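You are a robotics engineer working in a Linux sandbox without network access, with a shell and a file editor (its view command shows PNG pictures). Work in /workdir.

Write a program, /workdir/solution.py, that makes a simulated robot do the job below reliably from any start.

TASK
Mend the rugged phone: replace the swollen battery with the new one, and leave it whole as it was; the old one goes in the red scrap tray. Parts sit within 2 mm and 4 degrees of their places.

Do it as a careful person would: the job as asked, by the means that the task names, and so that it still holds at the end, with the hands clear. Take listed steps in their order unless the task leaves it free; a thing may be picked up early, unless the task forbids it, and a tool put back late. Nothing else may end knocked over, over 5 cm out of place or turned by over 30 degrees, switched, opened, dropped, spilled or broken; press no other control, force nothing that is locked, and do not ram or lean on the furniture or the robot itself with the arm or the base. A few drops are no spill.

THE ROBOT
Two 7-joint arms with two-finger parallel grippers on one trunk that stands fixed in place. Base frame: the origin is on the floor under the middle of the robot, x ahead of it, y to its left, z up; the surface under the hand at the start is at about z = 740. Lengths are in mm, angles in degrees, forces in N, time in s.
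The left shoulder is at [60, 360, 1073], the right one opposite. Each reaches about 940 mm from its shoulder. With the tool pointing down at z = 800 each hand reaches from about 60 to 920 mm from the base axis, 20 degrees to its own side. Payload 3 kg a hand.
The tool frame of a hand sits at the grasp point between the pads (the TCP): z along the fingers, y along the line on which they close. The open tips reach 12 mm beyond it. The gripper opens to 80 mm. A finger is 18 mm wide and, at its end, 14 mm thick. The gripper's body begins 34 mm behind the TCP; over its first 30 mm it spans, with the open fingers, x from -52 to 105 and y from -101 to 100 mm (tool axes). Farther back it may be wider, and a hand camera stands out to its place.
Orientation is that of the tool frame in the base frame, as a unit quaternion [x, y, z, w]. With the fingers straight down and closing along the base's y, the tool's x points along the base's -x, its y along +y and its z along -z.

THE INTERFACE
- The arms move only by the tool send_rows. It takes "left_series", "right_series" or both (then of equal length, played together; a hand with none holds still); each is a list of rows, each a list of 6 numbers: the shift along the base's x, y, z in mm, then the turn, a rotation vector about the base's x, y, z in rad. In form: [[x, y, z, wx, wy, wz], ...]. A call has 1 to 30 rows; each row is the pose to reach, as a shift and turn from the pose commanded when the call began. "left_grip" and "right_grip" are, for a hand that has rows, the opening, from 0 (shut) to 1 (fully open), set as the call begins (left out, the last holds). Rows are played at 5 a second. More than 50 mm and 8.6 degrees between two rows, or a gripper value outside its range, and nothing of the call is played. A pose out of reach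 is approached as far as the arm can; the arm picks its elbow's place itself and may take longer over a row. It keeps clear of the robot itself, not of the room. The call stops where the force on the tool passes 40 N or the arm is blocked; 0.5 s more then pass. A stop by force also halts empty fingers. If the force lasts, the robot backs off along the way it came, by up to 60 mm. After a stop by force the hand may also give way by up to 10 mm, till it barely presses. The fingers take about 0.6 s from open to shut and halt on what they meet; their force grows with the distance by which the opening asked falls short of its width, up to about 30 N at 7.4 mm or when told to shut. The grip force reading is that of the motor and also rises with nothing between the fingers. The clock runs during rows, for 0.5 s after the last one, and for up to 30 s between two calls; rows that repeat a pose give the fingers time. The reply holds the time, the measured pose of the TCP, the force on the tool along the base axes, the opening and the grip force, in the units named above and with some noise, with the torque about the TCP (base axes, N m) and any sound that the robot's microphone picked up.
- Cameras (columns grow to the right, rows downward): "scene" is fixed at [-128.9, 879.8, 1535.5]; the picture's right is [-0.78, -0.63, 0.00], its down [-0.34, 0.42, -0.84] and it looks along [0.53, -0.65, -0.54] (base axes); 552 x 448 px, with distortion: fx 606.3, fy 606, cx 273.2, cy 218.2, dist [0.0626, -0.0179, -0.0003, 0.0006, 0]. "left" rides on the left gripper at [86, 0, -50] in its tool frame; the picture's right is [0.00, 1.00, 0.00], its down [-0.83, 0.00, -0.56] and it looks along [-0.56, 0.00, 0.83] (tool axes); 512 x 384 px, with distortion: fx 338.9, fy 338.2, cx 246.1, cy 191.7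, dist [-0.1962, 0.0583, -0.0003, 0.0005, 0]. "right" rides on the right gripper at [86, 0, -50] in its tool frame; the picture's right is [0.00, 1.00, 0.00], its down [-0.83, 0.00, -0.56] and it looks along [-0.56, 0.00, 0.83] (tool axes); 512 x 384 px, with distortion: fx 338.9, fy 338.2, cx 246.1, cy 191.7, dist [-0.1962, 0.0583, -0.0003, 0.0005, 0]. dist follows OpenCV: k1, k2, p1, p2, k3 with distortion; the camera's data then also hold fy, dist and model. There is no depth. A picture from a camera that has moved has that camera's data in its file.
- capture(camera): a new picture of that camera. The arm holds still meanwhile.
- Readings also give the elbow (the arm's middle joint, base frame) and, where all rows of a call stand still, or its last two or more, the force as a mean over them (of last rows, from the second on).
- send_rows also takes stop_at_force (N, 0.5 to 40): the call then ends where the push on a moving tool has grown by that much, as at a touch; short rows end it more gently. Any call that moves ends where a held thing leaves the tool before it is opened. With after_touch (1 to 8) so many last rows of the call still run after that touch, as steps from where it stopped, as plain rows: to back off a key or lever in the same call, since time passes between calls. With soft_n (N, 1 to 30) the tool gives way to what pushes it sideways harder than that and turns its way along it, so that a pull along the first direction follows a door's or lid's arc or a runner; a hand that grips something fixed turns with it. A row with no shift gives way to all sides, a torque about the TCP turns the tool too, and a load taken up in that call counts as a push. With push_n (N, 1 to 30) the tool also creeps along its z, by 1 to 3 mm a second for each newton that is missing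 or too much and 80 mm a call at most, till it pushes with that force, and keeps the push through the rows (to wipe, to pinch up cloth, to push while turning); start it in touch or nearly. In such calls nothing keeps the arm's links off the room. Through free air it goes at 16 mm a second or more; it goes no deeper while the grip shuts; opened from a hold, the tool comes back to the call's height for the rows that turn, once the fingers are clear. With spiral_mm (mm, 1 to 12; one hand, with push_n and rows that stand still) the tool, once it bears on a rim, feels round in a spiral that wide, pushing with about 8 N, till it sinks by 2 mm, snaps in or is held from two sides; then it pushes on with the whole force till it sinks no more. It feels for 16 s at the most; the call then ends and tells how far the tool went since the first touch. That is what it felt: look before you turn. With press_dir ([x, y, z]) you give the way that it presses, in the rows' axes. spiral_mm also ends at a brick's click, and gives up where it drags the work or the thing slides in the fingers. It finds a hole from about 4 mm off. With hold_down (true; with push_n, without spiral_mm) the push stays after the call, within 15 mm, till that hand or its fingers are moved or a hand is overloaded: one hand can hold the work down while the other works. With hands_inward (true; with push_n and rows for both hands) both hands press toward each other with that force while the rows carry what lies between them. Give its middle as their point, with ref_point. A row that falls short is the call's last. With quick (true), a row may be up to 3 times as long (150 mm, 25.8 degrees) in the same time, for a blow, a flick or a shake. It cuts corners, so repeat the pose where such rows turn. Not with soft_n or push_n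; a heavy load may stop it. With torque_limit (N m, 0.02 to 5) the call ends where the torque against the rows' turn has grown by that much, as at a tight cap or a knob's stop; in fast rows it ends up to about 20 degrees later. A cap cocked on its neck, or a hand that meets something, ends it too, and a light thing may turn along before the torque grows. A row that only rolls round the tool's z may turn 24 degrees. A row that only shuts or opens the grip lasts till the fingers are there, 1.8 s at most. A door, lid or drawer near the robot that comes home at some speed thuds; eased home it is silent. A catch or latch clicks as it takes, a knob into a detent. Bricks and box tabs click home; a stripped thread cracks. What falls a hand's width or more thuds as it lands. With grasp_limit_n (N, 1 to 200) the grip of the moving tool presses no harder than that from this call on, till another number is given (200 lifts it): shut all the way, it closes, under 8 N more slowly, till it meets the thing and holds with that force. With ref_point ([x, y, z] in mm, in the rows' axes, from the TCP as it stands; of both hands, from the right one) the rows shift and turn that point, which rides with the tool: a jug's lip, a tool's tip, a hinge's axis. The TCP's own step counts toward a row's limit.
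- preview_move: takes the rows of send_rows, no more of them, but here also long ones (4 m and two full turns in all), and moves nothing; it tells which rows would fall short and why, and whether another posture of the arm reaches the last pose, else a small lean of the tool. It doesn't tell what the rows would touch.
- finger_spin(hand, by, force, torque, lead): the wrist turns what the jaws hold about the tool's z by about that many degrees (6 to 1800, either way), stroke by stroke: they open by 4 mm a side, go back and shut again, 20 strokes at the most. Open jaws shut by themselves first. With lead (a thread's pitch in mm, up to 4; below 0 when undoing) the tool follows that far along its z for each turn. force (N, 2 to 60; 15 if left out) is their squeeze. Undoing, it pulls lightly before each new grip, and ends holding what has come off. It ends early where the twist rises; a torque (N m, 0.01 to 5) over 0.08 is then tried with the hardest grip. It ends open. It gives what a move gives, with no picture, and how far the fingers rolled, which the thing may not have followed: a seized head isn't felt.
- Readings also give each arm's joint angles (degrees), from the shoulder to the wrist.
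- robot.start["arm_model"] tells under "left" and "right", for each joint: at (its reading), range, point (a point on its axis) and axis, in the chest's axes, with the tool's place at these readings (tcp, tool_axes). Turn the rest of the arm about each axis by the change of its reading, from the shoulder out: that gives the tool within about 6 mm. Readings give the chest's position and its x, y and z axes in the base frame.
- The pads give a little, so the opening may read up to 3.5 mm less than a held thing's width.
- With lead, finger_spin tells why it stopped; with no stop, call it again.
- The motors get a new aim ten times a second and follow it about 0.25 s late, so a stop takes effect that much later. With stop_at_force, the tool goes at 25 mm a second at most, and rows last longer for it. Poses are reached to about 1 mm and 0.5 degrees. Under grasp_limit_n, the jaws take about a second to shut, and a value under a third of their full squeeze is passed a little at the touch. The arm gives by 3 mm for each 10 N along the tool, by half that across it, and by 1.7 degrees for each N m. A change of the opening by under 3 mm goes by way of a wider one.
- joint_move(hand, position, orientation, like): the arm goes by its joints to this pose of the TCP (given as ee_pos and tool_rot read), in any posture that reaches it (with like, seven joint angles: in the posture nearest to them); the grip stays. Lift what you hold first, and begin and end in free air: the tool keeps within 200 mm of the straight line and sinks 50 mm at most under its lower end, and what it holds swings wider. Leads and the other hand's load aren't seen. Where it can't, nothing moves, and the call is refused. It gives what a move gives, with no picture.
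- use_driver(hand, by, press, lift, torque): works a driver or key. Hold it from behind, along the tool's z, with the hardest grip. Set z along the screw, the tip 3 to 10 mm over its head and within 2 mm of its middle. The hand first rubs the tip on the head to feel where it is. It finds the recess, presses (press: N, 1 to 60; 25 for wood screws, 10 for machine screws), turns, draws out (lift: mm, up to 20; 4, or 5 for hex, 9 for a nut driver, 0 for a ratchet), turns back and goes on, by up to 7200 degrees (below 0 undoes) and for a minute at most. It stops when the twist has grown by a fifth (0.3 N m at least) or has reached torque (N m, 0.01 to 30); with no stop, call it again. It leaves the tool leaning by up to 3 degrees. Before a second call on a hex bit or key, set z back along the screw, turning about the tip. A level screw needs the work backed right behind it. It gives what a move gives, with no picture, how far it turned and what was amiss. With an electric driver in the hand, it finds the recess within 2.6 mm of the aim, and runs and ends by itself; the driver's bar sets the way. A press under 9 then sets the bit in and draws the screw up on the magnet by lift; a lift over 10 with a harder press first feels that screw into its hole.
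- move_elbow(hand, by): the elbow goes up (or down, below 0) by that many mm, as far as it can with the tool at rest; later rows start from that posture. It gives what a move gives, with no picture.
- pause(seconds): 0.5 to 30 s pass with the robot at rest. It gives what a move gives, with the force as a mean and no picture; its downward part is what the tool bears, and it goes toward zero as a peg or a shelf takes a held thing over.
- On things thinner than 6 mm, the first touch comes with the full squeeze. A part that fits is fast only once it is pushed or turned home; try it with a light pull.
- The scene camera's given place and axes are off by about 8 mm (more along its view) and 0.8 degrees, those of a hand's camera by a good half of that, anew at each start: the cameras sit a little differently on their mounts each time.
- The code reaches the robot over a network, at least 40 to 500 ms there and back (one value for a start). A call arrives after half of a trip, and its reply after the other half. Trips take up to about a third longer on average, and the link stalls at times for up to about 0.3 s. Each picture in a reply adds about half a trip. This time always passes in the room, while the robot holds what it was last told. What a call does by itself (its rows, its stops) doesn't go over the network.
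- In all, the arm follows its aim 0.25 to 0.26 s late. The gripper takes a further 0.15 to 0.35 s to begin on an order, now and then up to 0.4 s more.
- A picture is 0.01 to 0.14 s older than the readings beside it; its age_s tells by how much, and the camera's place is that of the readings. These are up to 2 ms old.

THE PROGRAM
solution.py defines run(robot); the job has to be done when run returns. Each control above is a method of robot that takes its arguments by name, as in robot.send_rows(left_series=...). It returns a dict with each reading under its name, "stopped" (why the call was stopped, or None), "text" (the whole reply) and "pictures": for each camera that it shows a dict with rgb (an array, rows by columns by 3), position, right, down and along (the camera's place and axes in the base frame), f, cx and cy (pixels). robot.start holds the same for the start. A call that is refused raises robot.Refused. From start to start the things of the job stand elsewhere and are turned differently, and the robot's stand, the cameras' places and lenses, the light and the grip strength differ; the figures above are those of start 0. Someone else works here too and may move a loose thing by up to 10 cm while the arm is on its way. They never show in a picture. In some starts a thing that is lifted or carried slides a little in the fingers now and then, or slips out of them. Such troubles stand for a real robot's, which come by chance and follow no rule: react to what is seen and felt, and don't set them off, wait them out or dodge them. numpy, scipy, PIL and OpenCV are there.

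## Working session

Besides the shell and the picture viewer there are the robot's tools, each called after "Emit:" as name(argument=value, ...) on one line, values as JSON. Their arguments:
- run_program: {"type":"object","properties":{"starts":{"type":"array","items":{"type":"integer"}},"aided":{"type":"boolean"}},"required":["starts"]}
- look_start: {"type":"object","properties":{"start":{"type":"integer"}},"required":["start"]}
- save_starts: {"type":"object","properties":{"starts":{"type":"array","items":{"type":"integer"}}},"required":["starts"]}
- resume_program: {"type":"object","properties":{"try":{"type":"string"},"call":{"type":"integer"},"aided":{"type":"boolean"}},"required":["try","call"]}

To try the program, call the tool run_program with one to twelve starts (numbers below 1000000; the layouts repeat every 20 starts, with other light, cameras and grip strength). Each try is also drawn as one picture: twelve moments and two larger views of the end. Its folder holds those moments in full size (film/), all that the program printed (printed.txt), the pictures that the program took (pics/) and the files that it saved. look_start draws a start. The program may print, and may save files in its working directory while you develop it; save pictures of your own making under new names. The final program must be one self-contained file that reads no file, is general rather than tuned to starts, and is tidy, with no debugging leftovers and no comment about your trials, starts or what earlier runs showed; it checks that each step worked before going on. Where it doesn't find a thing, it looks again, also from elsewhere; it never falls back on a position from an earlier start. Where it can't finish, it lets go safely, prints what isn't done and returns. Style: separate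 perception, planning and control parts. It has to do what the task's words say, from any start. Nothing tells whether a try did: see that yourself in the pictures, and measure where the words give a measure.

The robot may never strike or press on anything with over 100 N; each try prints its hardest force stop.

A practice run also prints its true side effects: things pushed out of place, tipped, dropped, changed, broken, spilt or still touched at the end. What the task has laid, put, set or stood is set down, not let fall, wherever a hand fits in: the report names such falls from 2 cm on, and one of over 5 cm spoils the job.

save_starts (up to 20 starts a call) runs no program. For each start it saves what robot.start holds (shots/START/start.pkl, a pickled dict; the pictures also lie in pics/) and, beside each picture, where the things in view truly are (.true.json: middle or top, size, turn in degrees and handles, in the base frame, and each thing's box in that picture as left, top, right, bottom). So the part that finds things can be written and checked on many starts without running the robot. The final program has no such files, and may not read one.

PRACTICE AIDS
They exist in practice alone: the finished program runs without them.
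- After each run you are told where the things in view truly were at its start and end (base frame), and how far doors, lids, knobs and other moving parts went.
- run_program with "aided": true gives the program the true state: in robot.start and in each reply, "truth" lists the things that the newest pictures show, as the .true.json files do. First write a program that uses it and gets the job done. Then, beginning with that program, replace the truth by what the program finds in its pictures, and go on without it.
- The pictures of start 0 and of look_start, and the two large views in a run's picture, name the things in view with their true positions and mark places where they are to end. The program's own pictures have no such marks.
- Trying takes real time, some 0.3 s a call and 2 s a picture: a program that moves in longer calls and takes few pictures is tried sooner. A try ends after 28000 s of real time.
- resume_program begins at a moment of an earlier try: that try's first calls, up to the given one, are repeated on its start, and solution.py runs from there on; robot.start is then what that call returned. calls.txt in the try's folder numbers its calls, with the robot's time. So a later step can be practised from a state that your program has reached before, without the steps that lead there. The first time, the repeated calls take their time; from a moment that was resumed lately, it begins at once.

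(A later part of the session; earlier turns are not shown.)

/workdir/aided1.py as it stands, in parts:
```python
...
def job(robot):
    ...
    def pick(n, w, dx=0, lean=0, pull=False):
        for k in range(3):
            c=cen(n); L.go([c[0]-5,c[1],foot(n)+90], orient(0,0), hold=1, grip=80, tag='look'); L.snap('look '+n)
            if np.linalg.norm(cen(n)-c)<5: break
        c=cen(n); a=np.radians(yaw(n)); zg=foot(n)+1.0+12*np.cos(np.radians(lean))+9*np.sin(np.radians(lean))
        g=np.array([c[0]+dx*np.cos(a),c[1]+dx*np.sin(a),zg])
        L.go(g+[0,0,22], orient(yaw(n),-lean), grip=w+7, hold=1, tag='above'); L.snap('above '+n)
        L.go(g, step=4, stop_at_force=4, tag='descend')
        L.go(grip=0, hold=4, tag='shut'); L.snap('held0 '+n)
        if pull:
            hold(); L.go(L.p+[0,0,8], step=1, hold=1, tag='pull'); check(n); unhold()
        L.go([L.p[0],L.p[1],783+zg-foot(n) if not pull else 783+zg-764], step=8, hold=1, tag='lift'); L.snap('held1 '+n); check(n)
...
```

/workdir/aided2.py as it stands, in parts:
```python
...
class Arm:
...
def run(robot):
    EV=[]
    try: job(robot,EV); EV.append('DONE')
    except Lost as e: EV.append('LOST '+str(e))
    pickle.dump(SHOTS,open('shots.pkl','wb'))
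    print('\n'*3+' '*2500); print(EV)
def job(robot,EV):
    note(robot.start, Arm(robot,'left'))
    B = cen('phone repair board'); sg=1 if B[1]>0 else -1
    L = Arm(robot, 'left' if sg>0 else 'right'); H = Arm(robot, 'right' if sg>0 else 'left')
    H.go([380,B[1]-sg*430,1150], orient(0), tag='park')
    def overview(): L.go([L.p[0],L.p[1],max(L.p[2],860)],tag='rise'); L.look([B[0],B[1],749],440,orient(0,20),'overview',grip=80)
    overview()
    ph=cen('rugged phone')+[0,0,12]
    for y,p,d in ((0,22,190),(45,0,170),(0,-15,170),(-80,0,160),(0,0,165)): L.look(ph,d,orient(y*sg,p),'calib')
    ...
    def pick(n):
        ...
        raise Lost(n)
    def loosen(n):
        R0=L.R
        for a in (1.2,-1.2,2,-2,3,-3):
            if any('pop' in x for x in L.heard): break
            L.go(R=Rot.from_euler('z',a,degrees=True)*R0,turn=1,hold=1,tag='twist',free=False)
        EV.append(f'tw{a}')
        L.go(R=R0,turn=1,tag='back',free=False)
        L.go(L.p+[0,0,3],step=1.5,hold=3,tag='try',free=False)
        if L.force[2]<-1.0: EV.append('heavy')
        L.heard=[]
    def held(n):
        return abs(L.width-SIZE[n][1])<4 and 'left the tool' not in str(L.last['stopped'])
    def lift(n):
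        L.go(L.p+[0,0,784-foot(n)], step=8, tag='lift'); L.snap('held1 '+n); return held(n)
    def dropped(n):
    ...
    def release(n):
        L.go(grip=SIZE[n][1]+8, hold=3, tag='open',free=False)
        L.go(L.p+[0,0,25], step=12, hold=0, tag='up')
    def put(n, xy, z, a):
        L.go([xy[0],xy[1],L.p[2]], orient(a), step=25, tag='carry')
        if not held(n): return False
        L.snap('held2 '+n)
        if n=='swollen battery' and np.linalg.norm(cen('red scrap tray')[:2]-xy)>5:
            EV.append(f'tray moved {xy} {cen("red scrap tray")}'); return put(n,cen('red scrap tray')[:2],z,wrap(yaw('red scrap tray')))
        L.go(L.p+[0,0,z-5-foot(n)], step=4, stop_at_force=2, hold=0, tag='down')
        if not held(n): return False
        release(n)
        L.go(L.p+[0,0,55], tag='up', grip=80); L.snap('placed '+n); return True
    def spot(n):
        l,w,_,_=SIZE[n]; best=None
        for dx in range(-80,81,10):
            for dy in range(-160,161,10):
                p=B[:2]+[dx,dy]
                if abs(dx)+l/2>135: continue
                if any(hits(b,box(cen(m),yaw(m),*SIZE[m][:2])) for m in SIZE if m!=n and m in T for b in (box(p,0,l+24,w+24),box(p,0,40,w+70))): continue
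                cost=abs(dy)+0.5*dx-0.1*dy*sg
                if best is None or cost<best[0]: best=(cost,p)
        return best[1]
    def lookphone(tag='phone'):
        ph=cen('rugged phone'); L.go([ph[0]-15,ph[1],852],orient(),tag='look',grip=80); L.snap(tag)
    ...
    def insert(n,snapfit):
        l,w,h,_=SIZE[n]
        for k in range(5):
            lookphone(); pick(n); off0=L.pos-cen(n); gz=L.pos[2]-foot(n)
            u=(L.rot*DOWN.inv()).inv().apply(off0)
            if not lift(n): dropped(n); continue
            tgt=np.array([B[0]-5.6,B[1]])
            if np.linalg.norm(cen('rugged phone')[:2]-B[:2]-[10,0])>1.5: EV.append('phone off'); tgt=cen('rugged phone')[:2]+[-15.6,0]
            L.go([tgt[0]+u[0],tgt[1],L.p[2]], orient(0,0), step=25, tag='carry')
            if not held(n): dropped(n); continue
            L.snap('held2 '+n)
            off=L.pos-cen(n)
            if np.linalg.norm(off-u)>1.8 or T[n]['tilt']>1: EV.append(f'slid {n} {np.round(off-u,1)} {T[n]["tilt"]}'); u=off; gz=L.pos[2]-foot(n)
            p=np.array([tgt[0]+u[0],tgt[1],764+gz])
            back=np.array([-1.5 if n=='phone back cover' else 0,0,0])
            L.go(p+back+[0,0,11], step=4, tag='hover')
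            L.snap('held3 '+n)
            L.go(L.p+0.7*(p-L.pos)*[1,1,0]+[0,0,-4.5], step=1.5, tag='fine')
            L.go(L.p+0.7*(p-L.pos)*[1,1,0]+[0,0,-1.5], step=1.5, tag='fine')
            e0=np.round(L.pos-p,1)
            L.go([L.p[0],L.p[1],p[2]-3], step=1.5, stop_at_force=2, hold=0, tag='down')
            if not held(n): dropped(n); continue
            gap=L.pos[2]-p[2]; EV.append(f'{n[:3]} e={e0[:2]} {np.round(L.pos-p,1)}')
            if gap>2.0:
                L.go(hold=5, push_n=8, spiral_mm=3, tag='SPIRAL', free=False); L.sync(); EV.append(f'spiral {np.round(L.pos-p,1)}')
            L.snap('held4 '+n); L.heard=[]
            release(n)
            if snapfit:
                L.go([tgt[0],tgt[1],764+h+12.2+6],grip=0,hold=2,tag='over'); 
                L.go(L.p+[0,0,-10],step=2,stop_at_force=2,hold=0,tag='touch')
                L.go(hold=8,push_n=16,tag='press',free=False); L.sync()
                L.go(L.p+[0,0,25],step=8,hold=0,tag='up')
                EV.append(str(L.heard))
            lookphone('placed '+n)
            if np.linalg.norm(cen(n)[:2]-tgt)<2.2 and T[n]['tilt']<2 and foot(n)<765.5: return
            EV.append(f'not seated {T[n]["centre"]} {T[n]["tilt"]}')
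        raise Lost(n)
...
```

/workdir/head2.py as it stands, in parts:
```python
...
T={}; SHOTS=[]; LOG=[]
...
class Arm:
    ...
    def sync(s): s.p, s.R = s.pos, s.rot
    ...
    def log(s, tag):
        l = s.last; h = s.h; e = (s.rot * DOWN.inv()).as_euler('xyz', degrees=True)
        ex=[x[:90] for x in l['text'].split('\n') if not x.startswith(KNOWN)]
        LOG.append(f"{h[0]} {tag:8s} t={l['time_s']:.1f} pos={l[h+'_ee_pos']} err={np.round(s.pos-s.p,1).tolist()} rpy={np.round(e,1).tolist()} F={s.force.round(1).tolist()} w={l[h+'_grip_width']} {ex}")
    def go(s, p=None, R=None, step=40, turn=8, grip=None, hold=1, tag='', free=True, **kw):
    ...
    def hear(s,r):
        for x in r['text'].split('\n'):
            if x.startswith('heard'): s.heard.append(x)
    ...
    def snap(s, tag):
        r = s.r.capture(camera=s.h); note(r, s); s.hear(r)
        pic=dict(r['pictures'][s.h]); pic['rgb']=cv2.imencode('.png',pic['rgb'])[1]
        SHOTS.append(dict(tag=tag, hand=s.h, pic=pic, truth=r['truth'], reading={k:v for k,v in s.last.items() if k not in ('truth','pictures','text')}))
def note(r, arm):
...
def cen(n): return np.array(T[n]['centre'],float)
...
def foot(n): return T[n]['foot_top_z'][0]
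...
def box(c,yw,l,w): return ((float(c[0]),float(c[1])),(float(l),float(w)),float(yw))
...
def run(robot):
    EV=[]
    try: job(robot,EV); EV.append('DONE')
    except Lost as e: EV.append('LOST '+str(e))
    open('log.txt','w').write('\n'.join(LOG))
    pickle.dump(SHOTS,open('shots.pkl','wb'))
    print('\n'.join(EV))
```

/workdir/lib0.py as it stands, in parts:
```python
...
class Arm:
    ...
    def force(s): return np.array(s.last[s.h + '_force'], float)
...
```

```bash
cd /workdir && grep -h -o "heard[^']*" runs/01*/printed.txt runs/014*/log.txt | sort | uniq -c; python - <<'EOF'
src=open('aided2.py').read()
job=src[src.index('def job(robot,EV):'):]
a=job.index('    def loosen(n):'); b=job.index('    def held(n):')
job=job[:a]+'''    def loosen(n):
        for a in (1.3,-1.8,2.3,-2.8):
            a=np.radians(a)
            rs=[[0,0,.4,0,0,a/2],[0,0,.9,0,0,a],[0,0,1.5,0,0,a],[0,0,2.3,0,0,a/2]]+[[0,0,3,0,0,0]]*4
            L.last=robot.send_rows(**{L.h+'_series':[[float(x) for x in r] for r in rs]}); L.p=L.p+[0,0,3]; L.log('wiggle'); L.hear(L.last); note(L.last,L)
            if L.force[2]>-1.1: break
            EV.append('heavy'); L.go(L.p-[0,0,3],step=1.5,tag='back',free=False)
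        L.heard=[]
'''+job[b:]
job=job.replace('''        L.go(L.p+[0,0,784-foot(n)], step=8, tag='lift'); L.snap('held1 '+n); return held(n)''',
'''        for k in range(3):
            r0=cen(n)-L.pos
            L.go(L.p+[0,0,786-foot(n)], step=8, tag='lift')
            if not held(n): return False
            L.snap('held1 '+n)
            if foot(n)>783: return True
            EV.append(f'slid@lift {n} {np.round(cen(n)-L.pos-r0,1)} {T[n]["tilt"]}')
        return True''')
job=job.replace("step=25, tag='carry')","step=5, stop_at_force=4, tag='carry')")
job=job.replace("for dx in range(-80,81,10)","for dx in range(-100,101,10)").replace("abs(dx)+l/2>135","abs(dx)+l/2>136").replace("box(p,0,l+24,w+24)","box(p,0,l+20,w+20)")
a=job.index("            L.snap('held4 '+n); L.heard=[]"); b=job.index("            lookphone('placed '+n)")
job=job[:a]+'''            if snapfit and not (L.heard and L.heard[-1].endswith('snap')):
                L.go(L.p+[0,0,-9],step=1.5,stop_at_force=12,hold=0,tag='press')
            L.snap('held4 '+n)
            release(n)
            if snapfit and not (L.heard and L.heard[-1].endswith('snap')):
                L.go([tgt[0],tgt[1],764+h+12.2+6],grip=0,hold=2,tag='over'); 
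                L.go(L.p+[0,0,-10],step=2,stop_at_force=2,hold=0,tag='touch')
                L.go(hold=8,push_n=14,soft_n=1,tag='press',free=False); L.go(hold=8,push_n=1,soft_n=1,tag='ease',free=False); L.sync()
                L.go(L.p+[0,0,12],step=3,hold=0,tag='up'); EV.append('fingertip')
            if snapfit: EV.append(str(L.heard))
'''+job[b:]
job=job.replace("lookphone(); pick(n); off0","lookphone(); L.heard=[]; pick(n); off0").replace("tgt=np.array([B[0]-5.6,B[1]])","tgt=cen('rugged phone')[:2]+[-15.8,0]").replace("""            if np.linalg.norm(cen('rugged phone')[:2]-B[:2]-[10,0])>1.5: EV.append('phone off'); tgt=cen('rugged phone')[:2]+[-15.6,0]\n""","")
head=open('head2.py').read().replace("print('\\n'.join(EV))","print(EV)").replace("except Lost as e: EV.append('LOST '+str(e))","except Exception as e: EV.append('LOST '+repr(e))")
open('aided3.py','w').write(head+job)
EOF
cp aided3.py solution.py
```

```text
     67 heard: pop
     50 heard: snap
      1 heard: snap, snap
      3 heard=[]; pick(n)
```

Emit:
run_program(starts=[3,4,9,14,21,23,26,27,30,35,36,38], aided=true)

```text
start 3: the program ran to its end; ended at 177 s after 148 calls; force stops 0; side effects: none; picture: runs/015_start3/film.png
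truly, at the start (base frame, mm): new battery middle [453.0, 95.0, 762.0], turned -90.0 degrees; phone back cover middle [517.0, -25.0, 771.0], turned -90.0 degrees; scrap red top [451.0, -160.0, 753.0], turned -90.0 degrees; rugged phone leaflet middle [796.0, 74.0, 873.0], turned -87.0 degrees; red scrap tray middle [451.0, -160.0, 760.0], turned -90.0 degrees; rugged phone middle [533.0, -25.0, 766.0], turned -90.0 degrees; phone repair board middle [523.0, -25.0, 750.0], turned -90.0 degrees; red staff t-shirt middle [452.0, 481.0, 782.0]
truly, at the end (base frame, mm): phone back cover middle [517.0, -25.0, 771.0], turned -90.0 degrees; swollen battery middle [451.0, -161.0, 758.0], turned -90.0 degrees; scrap red top [451.0, -160.0, 753.0], turned -90.0 degrees; rugged phone middle [533.0, -25.0, 766.0], turned -90.0 degrees; phone repair board middle [523.0, -25.0, 750.0], turned -90.0 degrees; red scrap tray middle [451.0, -160.0, 760.0], turned -90.0 degrees; red staff t-shirt middle [452.0, 481.0, 782.0]; rugged phone leaflet middle [796.0, 74.0, 873.0], turned -87.0 degrees
['new e=[0.  0.1] [0.4 0.5 0.1]', 'slid@lift inner seal lid [ 0.  -0.2 -3.2] 0', 'slid inner seal lid [-0.4 -0.5  3.2] 0', 'inn e=[0.1 0. ] [ 0.4 -0.1  0.8]', "['heard: snap']", 'pho e=[-0.1 -0.7] [ 0.6 -0.3  0. ]', "['heard: snap']", 'DONE']

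start 4: the program ran to its end; ended at 233 s after 148 calls; force stops 0; side effects: none; picture: runs/015_start4/film.png
truly, at the start (base frame, mm): new battery middle [403.0, 95.0, 762.0], turned -90.0 degrees; phone back cover middle [467.0, -25.0, 771.0], turned -90.0 degrees; scrap red top [401.0, -160.0, 753.0], turned -90.0 degrees; red scrap tray middle [401.0, -160.0, 760.0], turned -90.0 degrees; rugged phone leaflet middle [812.0, -63.0, 873.0], turned -96.0 degrees; rugged phone middle [483.0, -25.0, 766.0], turned -90.0 degrees; phone repair board middle [473.0, -25.0, 750.0], turned -90.0 degrees; red staff t-shirt middle [402.0, 481.0, 782.0]
truly, at the end (base frame, mm): phone back cover middle [467.0, -26.0, 771.0], turned -90.0 degrees; swollen battery middle [398.0, -161.0, 758.0], turned -90.0 degrees; scrap red top [401.0, -161.0, 753.0], turned -90.0 degrees; rugged phone middle [483.0, -26.0, 766.0], turned -90.0 degrees; phone repair board middle [473.0, -26.0, 750.0], turned -90.0 degrees; red scrap tray middle [401.0, -161.0, 760.0], turned -90.0 degrees; red staff t-shirt middle [402.0, 481.0, 782.0]
['new e=[-1.3  0.7] [-1.   0.6  4.8]', 'spiral [ 0.9 -1.6 -0.1]', 'inn e=[-0.2 -0.7] [-0.1 -0.7  4.3]', 'spiral [-0.8 -0.5  1.2]', "['heard: snap']", 'pho e=[-0.1  0.4] [-0.4  0.1  0. ]', "['heard: snap']", 'DONE']

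start 9: the program ran to its end; ended at 223 s after 151 calls; force stops 0; side effects: none; picture: runs/015_start9/film.png
truly, at the start (base frame, mm): new battery middle [453.0, 245.0, 762.0], turned -90.0 degrees; phone back cover middle [517.0, 125.0, 771.0], turned -90.0 degrees; scrap red top [580.0, 228.0, 753.0], turned -8.0 degrees; red staff t-shirt middle [452.0, 631.0, 782.0]; rugged phone middle [533.0, 125.0, 766.0], turned -90.0 degrees; rugged phone leaflet middle [848.0, 173.0, 873.0], turned -94.0 degrees; phone repair board middle [523.0, 125.0, 750.0], turned -90.0 degrees; red scrap tray middle [580.0, 228.0, 760.0], turned -8.0 degrees
truly, at the end (base frame, mm): phone back cover middle [517.0, 124.0, 772.0], turned -90.0 degrees; swollen battery middle [580.0, 227.0, 758.0], turned 172.0 degrees; scrap red top [580.0, 228.0, 753.0], turned -8.0 degrees; rugged phone middle [533.0, 124.0, 766.0], turned -90.0 degrees; phone repair board middle [523.0, 124.0, 750.0], turned -90.0 degrees; red scrap tray middle [580.0, 228.0, 760.0], turned -8.0 degrees
['new e=[-0.6  0. ] [ 0.7 -0.4 -0.1]', 'inn e=[ 1.1 -0.2] [0.1 0.2 0.7]', "['heard: snap']", 'pho e=[ 0.6 -1. ] [-0.  -0.8  1.5]', 'fingertip', "['heard: snap', 'heard: pop', 'heard: snap', 'heard: pop']", 'DONE']

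start 14: the program ran to its end; ended at 180 s after 145 calls; force stops 0; side effects: none; picture: runs/015_start14/film.png
truly, at the start (base frame, mm): new battery middle [453.0, 95.0, 762.0], turned -90.0 degrees; phone back cover middle [517.0, -25.0, 771.0], turned -90.0 degrees; scrap red top [528.0, -120.0, 753.0], turned -171.0 degrees; red scrap tray middle [528.0, -120.0, 760.0], turned -171.0 degrees; rugged phone middle [533.0, -25.0, 766.0], turned -90.0 degrees; red staff t-shirt middle [452.0, 481.0, 782.0]; phone repair board middle [523.0, -25.0, 750.0], turned -90.0 degrees; rugged phone leaflet middle [840.0, 62.0, 873.0], turned -81.0 degrees
truly, at the end (base frame, mm): new battery middle [517.0, -24.0, 769.0], turned -90.0 degrees; phone back cover middle [517.0, -24.0, 771.0], turned -90.0 degrees; swollen battery middle [528.0, -120.0, 758.0], turned 9.0 degrees; scrap red top [528.0, -120.0, 753.0], turned -171.0 degrees; rugged phone middle [533.0, -24.0, 766.0], turned -90.0 degrees; phone repair board middle [523.0, -25.0, 750.0], turned -90.0 degrees; red scrap tray middle [528.0, -120.0, 760.0], turned -171.0 degrees; red staff t-shirt middle [452.0, 481.0, 782.0]
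['new e=[0.2 0.3] [-0.1  0.1  0.1]', 'inn e=[0.4 0.5] [0.3 0.5 4.4]', 'spiral [-0.5  1.2  0.3]', "['heard: snap']", 'pho e=[0.1 0.3] [-0.1 -0.1  0.4]', "['heard: snap']", 'DONE']

start 21: the program ran to its end; ended at 250 s after 153 calls; force stops 0; side effects: none; picture: runs/015_start21/film.png
truly, at the start (base frame, mm): new battery middle [403.0, 45.0, 762.0], turned -90.0 degrees; phone back cover middle [467.0, -75.0, 771.0], turned -90.0 degrees; scrap red top [401.0, -210.0, 753.0], turned -90.0 degrees; rugged phone middle [483.0, -75.0, 766.0], turned -90.0 degrees; phone repair board middle [473.0, -75.0, 750.0], turned -90.0 degrees; red scrap tray middle [401.0, -210.0, 760.0], turned -90.0 degrees; rugged phone leaflet middle [773.0, -88.0, 873.0], turned -97.0 degrees
truly, at the end (base frame, mm): new battery middle [467.0, -76.0, 769.0], turned -89.0 degrees; phone back cover middle [467.0, -76.0, 772.0], turned -90.0 degrees; swollen battery middle [400.0, -213.0, 758.0], turned -90.0 degrees; scrap red top [401.0, -210.0, 753.0], turned -90.0 degrees; rugged phone middle [483.0, -76.0, 766.0], turned -90.0 degrees; phone repair board middle [473.0, -75.0, 750.0], turned -90.0 degrees; red scrap tray middle [401.0, -210.0, 760.0], turned -90.0 degrees; red staff t-shirt middle [402.0, 431.0, 782.0]; rugged phone leaflet middle [773.0, -88.0, 873.0], turned -97.0 degrees
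['new e=[ 0.8 -0.4] [ 0.6 -0.4  4.8]', 'spiral [-1.2 -0.6  0.7]', 'inn e=[-0.1  0.1] [-0.   0.   3.3]', 'spiral [ 1.1 -1.1  0.6]', "['heard: snap']", 'pho e=[0.3 0. ] [0.4 0.1 0.6]', 'fingertip', "['heard: snap', 'heard: pop', 'heard: snap', 'heard: pop']", 'DONE']

start 23: the program ran to its end; ended at 189 s after 146 calls; force stops 0; side effects: none; picture: runs/015_start23/film.png
truly, at the start (base frame, mm): new battery middle [453.0, 95.0, 762.0], turned -90.0 degrees; phone back cover middle [517.0, -25.0, 771.0], turned -90.0 degrees; scrap red top [451.0, -160.0, 753.0], turned -90.0 degrees; rugged phone leaflet middle [796.0, 75.0, 873.0], turned -87.0 degrees; red scrap tray middle [451.0, -160.0, 760.0], turned -90.0 degrees; rugged phone middle [533.0, -25.0, 766.0], turned -90.0 degrees; phone repair board middle [523.0, -25.0, 750.0], turned -90.0 degrees; red staff t-shirt middle [452.0, 481.0, 782.0]
truly, at the end (base frame, mm): phone back cover middle [517.0, -25.0, 771.0], turned -90.0 degrees; swollen battery middle [452.0, -160.0, 758.0], turned -90.0 degrees; scrap red top [451.0, -160.0, 753.0], turned -90.0 degrees; rugged phone middle [533.0, -25.0, 766.0], turned -90.0 degrees; phone repair board middle [523.0, -25.0, 750.0], turned -90.0 degrees; red scrap tray middle [451.0, -160.0, 760.0], turned -90.0 degrees; red staff t-shirt middle [452.0, 481.0, 782.0]; rugged phone leaflet middle [796.0, 75.0, 873.0], turned -87.0 degrees
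['new e=[-0.5 -0.6] [-0.4 -0.8  0. ]', 'inn e=[0.5 0.9] [-0.1  0.3  1.6]', "['heard: snap']", 'pho e=[0.2 0.1] [-0.2 -0.2  0.3]', "['heard: snap']", 'DONE']

start 26: the program ran to its end; ended at 218 s after 147 calls; force stops 0; side effects: none; picture: runs/015_start26/film.png
truly, at the start (base frame, mm): new battery middle [503.0, 195.0, 762.0], turned -90.0 degrees; phone back cover middle [567.0, 75.0, 771.0], turned -90.0 degrees; scrap red top [557.0, -24.0, 753.0], turned 100.0 degrees; rugged phone middle [583.0, 75.0, 766.0], turned -90.0 degrees; phone repair board middle [573.0, 75.0, 750.0], turned -90.0 degrees; red scrap tray middle [557.0, -24.0, 760.0], turned 100.0 degrees; red staff t-shirt middle [502.0, 581.0, 782.0]
truly, at the end (base frame, mm): phone back cover middle [567.0, 75.0, 771.0], turned -90.0 degrees; swollen battery middle [557.0, -24.0, 758.0], turned -80.0 degrees; scrap red top [557.0, -24.0, 753.0], turned 100.0 degrees; rugged phone middle [583.0, 75.0, 766.0], turned -90.0 degrees; phone repair board middle [573.0, 75.0, 750.0], turned -90.0 degrees; red scrap tray middle [557.0, -24.0, 760.0], turned 100.0 degrees
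['new e=[-0.1 -0.1] [-0.1 -0.2 -0.2]', 'inn e=[-0.2 -0.2] [-0.1  0.1  1.4]', "['heard: snap']", 'pho e=[ 0.1 -0.6] [-0.5 -0.3  0. ]', "['heard: snap']", 'DONE']

start 27: the program ran to its end; ended at 230 s after 147 calls; force stops 0; side effects: none; picture: runs/015_start27/film.png
truly, at the start (base frame, mm): new battery middle [403.0, 95.0, 762.0], turned -90.0 degrees; phone back cover middle [467.0, -25.0, 771.0], turned -90.0 degrees; scrap red top [401.0, -160.0, 753.0], turned -90.0 degrees; red scrap tray middle [401.0, -160.0, 760.0], turned -90.0 degrees; rugged phone leaflet middle [779.0, 90.0, 873.0], turned -77.0 degrees; rugged phone middle [483.0, -25.0, 766.0], turned -90.0 degrees; phone repair board middle [473.0, -25.0, 750.0], turned -90.0 degrees; red staff t-shirt middle [402.0, 481.0, 782.0]
truly, at the end (base frame, mm): phone back cover middle [467.0, -26.0, 771.0], turned -90.0 degrees; swollen battery middle [402.0, -161.0, 758.0], turned -90.0 degrees; scrap red top [401.0, -160.0, 753.0], turned -90.0 degrees; rugged phone middle [483.0, -26.0, 766.0], turned -90.0 degrees; phone repair board middle [473.0, -25.0, 750.0], turned -90.0 degrees; red scrap tray middle [401.0, -160.0, 760.0], turned -90.0 degrees; red staff t-shirt middle [402.0, 481.0, 782.0]
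['new e=[0.  0.4] [0.1 0.  0.1]', 'inn e=[0.2 0.3] [0.1 0.3 2.4]', 'spiral [-1.4  0.4  1. ]', "['heard: snap']", 'pho e=[-0.2  0.6] [-0.3  0.6  0.1]', "['heard: snap']", 'DONE']

start 30: the program ran to its end; ended at 218 s after 146 calls; force stops 0; side effects: none; picture: runs/015_start30/film.png
truly, at the start (base frame, mm): new battery middle [453.0, 195.0, 762.0], turned -90.0 degrees; phone back cover middle [517.0, 75.0, 771.0], turned -90.0 degrees; scrap red top [451.0, -60.0, 753.0], turned -90.0 degrees; red scrap tray middle [451.0, -60.0, 760.0], turned -90.0 degrees; rugged phone middle [533.0, 75.0, 766.0], turned -90.0 degrees; phone repair board middle [523.0, 75.0, 750.0], turned -90.0 degrees; red staff t-shirt middle [452.0, 581.0, 782.0]
truly, at the end (base frame, mm): phone back cover middle [517.0, 75.0, 771.0], turned -90.0 degrees; swollen battery middle [451.0, -60.0, 758.0], turned -90.0 degrees; scrap red top [451.0, -60.0, 753.0], turned -90.0 degrees; rugged phone middle [533.0, 75.0, 766.0], turned -90.0 degrees; phone repair board middle [523.0, 75.0, 750.0], turned -90.0 degrees; red scrap tray middle [451.0, -60.0, 760.0], turned -90.0 degrees
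['new e=[ 0.2 -0.3] [0.2 0.1 0. ]', 'inn e=[0.1 0.1] [0.1 0.1 1.3]', "['heard: snap']", 'pho e=[-0.4  0.7] [-0.6  0.2  0.1]', "['heard: snap']", 'DONE']

start 35: the program ran to its end; ended at 173 s after 146 calls; force stops 0; side effects: none; picture: runs/015_start35/film.png
truly, at the start (base frame, mm): new battery middle [403.0, 145.0, 762.0], turned -90.0 degrees; phone back cover middle [467.0, 25.0, 771.0], turned -90.0 degrees; scrap red top [401.0, -110.0, 753.0], turned -90.0 degrees; rugged phone leaflet middle [794.0, -32.0, 873.0], turned -88.0 degrees; rugged phone middle [483.0, 25.0, 766.0], turned -90.0 degrees; red scrap tray middle [401.0, -110.0, 760.0], turned -90.0 degrees; phone repair board middle [473.0, 25.0, 750.0], turned -90.0 degrees
truly, at the end (base frame, mm): phone back cover middle [467.0, 25.0, 771.0], turned -90.0 degrees; swollen battery middle [400.0, -110.0, 758.0], turned -90.0 degrees; scrap red top [401.0, -110.0, 753.0], turned -90.0 degrees; rugged phone middle [483.0, 25.0, 766.0], turned -90.0 degrees; phone repair board middle [473.0, 25.0, 750.0], turned -90.0 degrees; red scrap tray middle [401.0, -110.0, 760.0], turned -90.0 degrees
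['slid new battery [0.1 0.1 5.6] 1', 'new e=[0.1 0.5] [ 0.4 -0.2 -0.5]', 'inn e=[ 0.7 -0.1] [ 0.2 -0.6  0.7]', "['heard: snap']", 'slid phone back cover [-0.5  0.1  4.5] 0', 'pho e=[0.6 0.2] [-0.2 -0.4  0. ]', "['heard: snap']", 'DONE']

start 36: the program ran to its end; ended at 232 s after 163 calls; force stops 0; side effects: none; picture: runs/015_start36/film.png
truly, at the start (base frame, mm): new battery middle [453.0, 245.0, 762.0], turned -90.0 degrees; phone back cover middle [517.0, 125.0, 771.0], turned -90.0 degrees; scrap red top [451.0, -10.0, 753.0], turned -90.0 degrees; rugged phone middle [533.0, 125.0, 766.0], turned -90.0 degrees; phone repair board middle [523.0, 125.0, 750.0], turned -90.0 degrees; red scrap tray middle [451.0, -10.0, 760.0], turned -90.0 degrees; rugged phone leaflet middle [825.0, 89.0, 873.0], turned -88.0 degrees; red staff t-shirt middle [452.0, 631.0, 782.0]
truly, at the end (base frame, mm): phone back cover middle [518.0, 125.0, 771.0], turned -90.0 degrees; swollen battery middle [450.0, -9.0, 758.0], turned -90.0 degrees; scrap red top [451.0, -10.0, 753.0], turned -90.0 degrees; rugged phone middle [534.0, 125.0, 766.0], turned -90.0 degrees; phone repair board middle [523.0, 125.0, 750.0], turned -90.0 degrees; red scrap tray middle [451.0, -10.0, 760.0], turned -90.0 degrees; rugged phone leaflet middle [825.0, 89.0, 873.0], turned -88.0 degrees
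['heavy', 'drop new battery [455.0, 245.0, 762.0] 0.0 0', 'new e=[-0.2  0.3] [-0.2  0.6  4.2]', 'spiral [ 0.8 -1.8  0. ]', 'inn e=[0. 0.] [-0.1  0.   1.6]', "['heard: snap']", 'pho e=[ 0.3 -0.3] [-0.1 -0.2  0.1]', "['heard: snap']", 'DONE']

start 38: the program ran to its end; ended at 77 s after 56 calls; force stops 0; side effects: wj phone was pushed out of place; picture: runs/015_start38/film.png
truly, at the start (base frame, mm): new battery middle [403.0, 195.0, 762.0], turned -90.0 degrees; phone back cover middle [467.0, 75.0, 771.0], turned -90.0 degrees; scrap red top [401.0, -60.0, 753.0], turned -90.0 degrees; rugged phone leaflet middle [772.0, 192.0, 873.0], turned -91.0 degrees; red scrap tray middle [401.0, -60.0, 760.0], turned -90.0 degrees; red staff t-shirt middle [402.0, 581.0, 782.0]; rugged phone middle [483.0, 75.0, 766.0], turned -90.0 degrees; phone repair board middle [473.0, 75.0, 750.0], turned -90.0 degrees
truly, at the end (base frame, mm): new battery middle [403.0, 195.0, 762.0], turned -90.0 degrees; inner seal lid middle [495.0, -25.0, 766.0], turned -90.0 degrees; phone back cover middle [503.0, 184.0, 756.0], turned -90.0 degrees; scrap red top [401.0, -60.0, 753.0], turned -90.0 degrees; red scrap tray middle [401.0, -60.0, 760.0], turned -90.0 degrees; rugged phone middle [511.0, -25.0, 762.0], turned -90.0 degrees; phone repair board middle [473.0, 75.0, 750.0], turned -90.0 degrees; rugged phone leaflet middle [772.0, 192.0, 873.0], turned -91.0 degrees
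["LOST KeyError('swollen battery')"]
```

```bash
cd /workdir && for s in 9 21; do echo == $s; tail -24 runs/015_start$s/log.txt | cut -c1-220; echo; done; echo == 38; tail -24 runs/015_start38/log.txt | cut -c1-200; echo; echo == 36; grep -B8 -A8 "left the tool" runs/015_start36/log.txt | cut -c1-200
```

```text
== 9
l shut     t=185.7 pos=[445.2, 13.8, 763.6] err=[0.2, -0.2, 0.4] rpy=[0.0, 0.0, -0.1] F=[0.0, -0.1, -0.1] w=56.9 []
l lift     t=188.1 pos=[445.3, 13.5, 799.8] err=[0.3, -0.5, -0.4] rpy=[0.0, 0.0, -0.1] F=[0.4, -0.1, -0.6] w=57.2 []
      TRUTH phone back cover [445.0, 14.0, 792.0] -90.0 0 rel [-0.3, 0.5, -7.8]
l carry    t=194.9 pos=[517.4, 123.5, 798.8] err=[-0.0, -0.5, -1.4] rpy=[0.0, 0.0, -0.1] F=[1.0, -0.1, -0.4] w=57.2 []
      TRUTH phone back cover [517.0, 124.0, 791.0] -90.0 0 rel [-0.4, 0.5, -7.8]
l hover    t=196.8 pos=[515.7, 125.0, 788.9] err=[-0.2, 1.0, -0.7] rpy=[0.0, 0.0, -0.1] F=[0.5, -0.6, -0.4] w=57.2 []
      TRUTH phone back cover [515.0, 125.0, 782.0] -90.0 0 rel [-0.7, 0.0, -6.9]
l fine     t=198.9 pos=[517.7, 123.9, 784.0] err=[0.6, 0.6, -1.1] rpy=[0.0, 0.0, -0.1] F=[-0.3, -0.1, 0.4] w=57.2 []
      TRUTH phone back cover [517.0, 124.0, 777.0] -90.0 0 rel [-0.7, 0.1, -7.0]
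l fine     t=200.3 pos=[518.0, 123.0, 782.7] err=[1.1, -0.4, -0.9] rpy=[0.0, 0.0, -0.1] F=[0.0, -0.6, 0.2] w=57.2 []
      TRUTH phone back cover [517.0, 123.0, 775.0] -90.0 0 rel [-1.0, 0.0, -7.7]
l down     t=201.8 pos=[517.4, 123.2, 780.1] err=[0.5, -0.2, 4.5] rpy=[-0.0, 0.1, -0.1] F=[0.1, 1.8, -0.1] w=57.2 ['stopped in row 4 (left hand): the force on the tool changed by as much as was asked; the c']
      TRUTH phone back cover [517.0, 123.0, 773.0] -90.0 0 rel [-0.4, -0.2, -7.1]
l press    t=203.8 pos=[517.3, 123.6, 779.1] err=[0.4, 0.2, 8.0] rpy=[0.0, 0.0, -0.1] F=[-0.8, 1.3, 1.1] w=57.2 ['heard: snap', 'stopped in row 6 (left hand): the force on the tool changed by as much as was asked; the c'
l open     t=206.2 pos=[518.1, 122.9, 778.9] err=[1.2, -0.5, -0.2] rpy=[0.0, 0.0, -0.1] F=[-0.5, 0.2, 0.3] w=65.9 ['heard: pop']
l up       t=207.5 pos=[516.1, 122.6, 803.3] err=[-0.8, -0.8, -0.8] rpy=[0.0, 0.0, -0.1] F=[-0.6, -0.7, -0.4] w=65.9 []
l over     t=209.3 pos=[517.3, 123.2, 796.3] err=[0.1, -0.8, 0.1] rpy=[0.1, 0.1, -0.1] F=[0.1, -0.1, 0.0] w=0.3 []
l touch    t=211.0 pos=[517.5, 122.9, 791.5] err=[0.3, -1.1, 5.3] rpy=[0.1, 0.1, -0.1] F=[-0.6, 0.8, 1.5] w=0.3 ['stopped in row 4 (left hand): the force on the tool changed by as much as was asked; the c']
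l press    t=213.5 pos=[517.7, 123.0, 790.9] err=[0.5, -1.0, -0.6] rpy=[-0.1, -0.2, -0.1] F=[-0.7, 0.5, 12.7] w=0.3 ['heard: snap']
l ease     t=216.1 pos=[516.3, 122.9, 791.7] err=[-0.9, -1.1, 0.2] rpy=[0.1, 0.1, -0.1] F=[0.4, -0.1, 2.2] w=0.3 ['heard: pop']
l up       t=217.6 pos=[517.1, 123.4, 803.3] err=[0.8, 0.5, -0.4] rpy=[0.1, 0.1, -0.1] F=[0.1, -0.4, 0.1] w=0.3 []
l look     t=219.0 pos=[517.5, 124.6, 852.6] err=[-0.5, 0.6, 0.6] rpy=[0.1, 0.0, -0.2] F=[0.4, 0.3, 0.8] w=79.9 []
l rise     t=220.5 pos=[518.1, 123.9, 860.0] err=[0.1, -0.1, 0.0] rpy=[0.1, 0.1, -0.2] F=[0.1, -0.5, -0.3] w=79.9 []
l overview t=222.8 pos=[480.7, 125.2, 1100.1] err=[0.5, 0.2, 0.6] rpy=[0.0, 19.9, 0.0] F=[0.5, 0.0, 0.0] w=79.9 []

== 21
r descend  t=211.5 pos=[513.1, -186.6, 762.0] err=[0.1, -0.4, -1.2] rpy=[0.1, -0.0, 0.2] F=[-0.8, 0.5, 0.1] w=66.1 []
r shut     t=213.7 pos=[512.8, -186.5, 762.1] err=[-0.2, -0.3, -1.1] rpy=[0.2, -0.0, 0.2] F=[0.1, 0.2, 0.2] w=57.4 []
r lift     t=216.2 pos=[513.3, -187.0, 799.4] err=[0.2, -0.8, -0.8] rpy=[0.2, -0.0, 0.2] F=[0.7, -0.5, 0.2] w=57.4 []
      TRUTH phone back cover [513.0, -187.0, 793.0] -90.0 0 rel [-0.3, 0.0, -6.4]
r carry    t=222.5 pos=[467.3, -76.6, 799.2] err=[0.3, -0.6, -1.0] rpy=[0.2, -0.0, 0.2] F=[-0.3, -0.8, 0.5] w=57.4 []
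      TRUTH phone back cover [467.0, -77.0, 793.0] -90.0 0 rel [-0.3, -0.4, -6.2]
r hover    t=224.8 pos=[466.0, -76.1, 787.3] err=[0.5, -0.1, -0.8] rpy=[0.2, -0.0, 0.2] F=[0.1, -0.5, 0.0] w=57.4 []
      TRUTH phone back cover [466.0, -76.0, 781.0] -90.0 0 rel [0.0, 0.1, -6.3]
r fine     t=227.1 pos=[465.5, -76.4, 782.9] err=[-0.7, -0.5, -0.7] rpy=[0.2, -0.0, 0.2] F=[0.2, -0.5, -0.1] w=57.4 []
      TRUTH phone back cover [466.0, -76.0, 777.0] -90.0 0 rel [0.5, 0.4, -5.9]
r fine     t=228.6 pos=[467.3, -76.0, 781.5] err=[0.0, -0.3, -0.6] rpy=[0.2, -0.0, 0.2] F=[1.0, -0.2, 0.0] w=57.4 []
      TRUTH phone back cover [467.0, -76.0, 775.0] -90.0 0 rel [-0.3, 0.0, -6.5]
r down     t=230.3 pos=[467.4, -75.9, 777.7] err=[0.1, -0.2, 3.6] rpy=[0.1, -0.0, 0.2] F=[-0.3, 0.4, -0.1] w=57.4 ['heard: snap', 'stopped in row 5 (right hand): the force on the tool changed by as much as was asked; the
      TRUTH phone back cover [467.0, -76.0, 772.0] -90.0 0 rel [-0.4, -0.1, -5.7]
r open     t=232.6 pos=[467.4, -75.9, 777.7] err=[0.1, -0.2, 0.0] rpy=[0.1, -0.0, 0.2] F=[0.0, 0.2, -0.0] w=66.1 ['heard: pop']
r up       t=234.0 pos=[467.5, -76.0, 803.3] err=[0.2, -0.3, 0.6] rpy=[0.2, -0.0, 0.2] F=[0.7, -0.1, 0.5] w=66.1 []
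r over     t=235.4 pos=[467.6, -76.3, 796.3] err=[0.4, -0.3, 0.1] rpy=[0.1, -0.0, 0.1] F=[-0.0, 0.4, -0.2] w=0.1 []
r touch    t=237.2 pos=[467.6, -76.2, 791.5] err=[0.4, -0.2, 5.3] rpy=[0.1, -0.0, 0.1] F=[-0.8, -0.3, 2.0] w=0.1 ['stopped in row 5 (right hand): the force on the tool changed by as much as was asked; the ']
r press    t=239.8 pos=[467.7, -76.2, 790.7] err=[0.5, -0.2, -0.8] rpy=[0.3, -0.3, 0.1] F=[-1.2, -0.5, 12.6] w=0.1 ['heard: snap']
r ease     t=242.4 pos=[466.5, -77.1, 791.6] err=[-0.7, -1.1, 0.1] rpy=[0.1, -0.0, 0.1] F=[0.2, 0.3, 2.5] w=0.1 ['heard: pop']
r up       t=244.0 pos=[466.8, -77.1, 803.1] err=[0.3, 0.0, -0.5] rpy=[0.1, -0.0, 0.1] F=[-0.6, 0.6, 1.1] w=0.1 []
r look     t=245.5 pos=[468.0, -76.4, 852.1] err=[0.0, -0.4, 0.1] rpy=[-0.2, 0.2, -0.1] F=[-0.8, -0.5, 0.4] w=79.7 []
r rise     t=247.2 pos=[467.8, -75.7, 860.1] err=[-0.2, 0.3, 0.1] rpy=[-0.2, 0.2, -0.1] F=[-0.3, 0.6, 0.8] w=79.7 []
r overview t=249.6 pos=[431.0, -74.3, 1099.4] err=[0.8, 0.7, -0.1] rpy=[-0.1, 19.9, 0.1] F=[-0.1, 0.8, 0.2] w=79.7 []

== 38
      TRUTH phone back cover [503.0, 184.0, 756.0] -90.0 0 rel [-0.5, -0.3, -6.9]
l open     t=44.5 pos=[503.6, 184.3, 762.9] err=[0.6, -0.7, 0.0] rpy=[0.1, 0.1, 0.1] F=[-0.0, -0.2, -0.1] w=66.4 []
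l up       t=45.8 pos=[503.7, 185.5, 787.9] err=[0.7, 0.5, 0.0] rpy=[0.1, 0.1, 0.1] F=[-0.2, -0.4, -0.4] w=66.4 []
l up       t=47.1 pos=[504.4, 184.3, 842.3] err=[1.4, -0.7, -0.6] rpy=[0.1, 0.1, 0.1] F=[-0.8, -0.2, 0.7] w=79.9 []
l look     t=48.9 pos=[470.5, 75.3, 850.2] err=[2.5, 0.3, -1.8] rpy=[0.1, 0.1, 0.1] F=[0.3, -0.4, 0.0] w=79.9 []
l look     t=50.3 pos=[461.6, 76.4, 854.6] err=[-0.4, 1.4, 0.6] rpy=[0.1, -0.0, 0.1] F=[-0.5, -0.4, -0.1] w=79.9 []
l above    t=51.9 pos=[467.3, 74.0, 801.0] err=[0.3, -1.0, 0.8] rpy=[0.1, 0.1, 0.1] F=[-0.2, 0.0, -0.4] w=53.7 []
l descend  t=54.1 pos=[464.8, 75.7, 780.3] err=[-2.1, 0.2, 2.1] rpy=[0.1, 0.1, 0.1] F=[0.8, 0.1, 0.0] w=53.7 []
l shut     t=56.2 pos=[464.8, 75.5, 780.7] err=[0.0, -0.2, 0.4] rpy=[0.2, 0.2, 0.1] F=[0.0, -0.2, -0.0] w=45.2 []
l wiggle   t=58.8 pos=[464.7, 74.9, 781.7] err=[-0.1, -0.8, -1.6] rpy=[0.0, 0.1, 0.1] F=[-0.2, -0.2, -0.0] w=45.2 []
l lift     t=60.3 pos=[465.1, 74.4, 802.5] err=[0.3, -1.3, -1.8] rpy=[0.0, 0.1, 0.1] F=[1.1, -0.3, -1.3] w=45.2 []
      TRUTH inner seal lid [467.0, 74.0, 792.0] -90.0 0 rel [1.9, -0.4, -10.5]
      TRUTH rugged phone [483.0, 74.0, 787.0] -90.0 0 rel [17.9, -0.4, -15.5]
l carry    t=65.7 pos=[492.5, -25.2, 801.4] err=[-0.5, -0.2, -2.9] rpy=[0.0, 0.1, 0.1] F=[-0.6, 0.0, -1.5] w=45.2 []
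      TRUTH inner seal lid [495.0, -25.0, 791.0] -90.0 0 rel [2.5, 0.2, -10.4]
      TRUTH rugged phone [511.0, -25.0, 786.0] -90.0 0 rel [18.5, 0.2, -15.4]
l down     t=68.5 pos=[492.2, -25.7, 776.9] err=[-0.3, -0.5, 16.5] rpy=[0.1, 0.1, 0.1] F=[0.2, 0.3, 0.3] w=45.2 ['stopped in row 9 (left hand): the force on the tool changed by as much as was asked; t
      TRUTH inner seal lid [495.0, -26.0, 766.0] -90.0 0 rel [2.8, -0.3, -10.9]
      TRUTH rugged phone [511.0, -26.0, 762.0] -90.0 0 rel [18.8, -0.3, -14.9]
l open     t=70.4 pos=[492.6, -25.5, 776.9] err=[0.1, -0.3, 0.0] rpy=[0.0, 0.1, 0.1] F=[-0.2, 0.3, -0.0] w=54.1 []
l up       t=71.7 pos=[492.5, -25.2, 802.3] err=[0.0, 0.0, 0.4] rpy=[0.1, 0.1, 0.1] F=[-0.6, -0.5, -0.4] w=54.1 []
l up       t=73.0 pos=[493.4, -25.1, 856.9] err=[0.9, 0.1, 0.0] rpy=[0.0, 0.1, 0.1] F=[-0.4, -0.1, 0.0] w=80.1 []
l look     t=74.4 pos=[496.5, -26.5, 852.2] err=[0.5, -1.5, 0.2] rpy=[0.1, 0.1, 0.1] F=[0.2, 0.1, 0.4] w=80.1 []
l look     t=76.2 pos=[400.6, -62.3, 881.5] err=[-0.4, -2.3, 1.5] rpy=[0.0, 0.1, 0.1] F=[0.0, 0.1, -0.1] w=80.1 []

== 36
l up       t=111.0 pos=[449.6, -10.6, 847.2] err=[-1.4, -0.6, -1.4] rpy=[-0.2, -0.1, -0.1] F=[-0.4, 0.5, 0.1] w=80.0 []
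l look     t=113.2 pos=[516.4, 126.5, 851.9] err=[-1.6, 0.5, -0.1] rpy=[-0.2, -0.1, -0.1] F=[0.0, 0.0, -0.2] w=80.0 []
l look     t=115.3 pos=[447.8, 245.3, 846.2] err=[-0.2, 0.3, -0.8] rpy=[-0.2, -0.1, 0.0] F=[0.1, 0.8, -0.4] w=80.0 []
l above    t=117.0 pos=[453.0, 244.5, 788.7] err=[0.0, -0.5, -1.5] rpy=[-0.1, -0.1, -0.1] F=[-0.1, -0.3, -0.4] w=43.9 []
l descend  t=119.1 pos=[452.0, 245.6, 770.7] err=[-1.0, 0.3, -1.0] rpy=[-0.2, -0.1, -0.1] F=[-0.6, 0.6, -0.3] w=43.9 []
l shut     t=121.1 pos=[451.9, 245.5, 770.8] err=[-1.1, 0.2, -0.9] rpy=[-0.2, -0.1, -0.1] F=[-0.2, 0.3, -0.0] w=35.0 []
l lift     t=123.2 pos=[452.6, 244.3, 800.2] err=[-0.4, -0.9, -0.5] rpy=[-0.2, -0.1, -0.1] F=[-0.9, -0.6, 0.6] w=0.1 []
      TRUTH new battery [455.0, 245.0, 762.0] -90.0 0 rel [2.4, 0.7, -38.2]
l off      t=124.2 pos=[452.4, 244.1, 800.9] err=[-0.6, -1.2, -39.8] rpy=[-0.2, -0.1, -0.1] F=[-0.2, -0.2, -0.3] w=0.1 ['stopped in row 1 (left hand): the held thing left the tool; the commanded pose 
l rise     t=125.5 pos=[451.9, 244.0, 860.1] err=[-1.1, -1.2, 0.1] rpy=[-0.2, -0.2, -0.1] F=[-0.3, -0.9, -0.1] w=0.1 []
l overview t=127.8 pos=[480.0, 123.7, 1097.9] err=[-0.2, -1.3, -1.6] rpy=[0.1, 19.7, -0.2] F=[-0.3, -0.1, 0.4] w=80.5 []
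l look     t=130.5 pos=[514.1, 123.3, 851.8] err=[-3.9, -2.7, -0.2] rpy=[-0.2, -0.2, -0.2] F=[-0.5, 0.0, 0.4] w=80.5 []
l look     t=132.7 pos=[451.5, 244.4, 847.2] err=[1.5, -0.6, 0.2] rpy=[-0.2, -0.2, -0.2] F=[0.5, 0.4, 1.0] w=80.5 []
l above    t=134.4 pos=[458.8, 244.6, 788.0] err=[3.8, -0.4, -2.2] rpy=[-0.1, -0.2, -0.2] F=[-0.6, -0.6, -0.1] w=44.1 []
l descend  t=136.5 pos=[454.6, 246.7, 773.3] err=[-0.4, 1.7, 1.6] rpy=[-0.2, -0.2, -0.2] F=[-0.2, -0.2, -0.7] w=44.1 []
l shut     t=138.6 pos=[454.6, 246.7, 773.5] err=[-0.4, 1.7, 1.8] rpy=[-0.2, -0.2, -0.2] F=[0.1, -0.2, -0.0] w=34.5 []
      TRUTH new battery [455.0, 247.0, 762.0] -90.0 0 rel [0.4, 0.3, -11.5]
```

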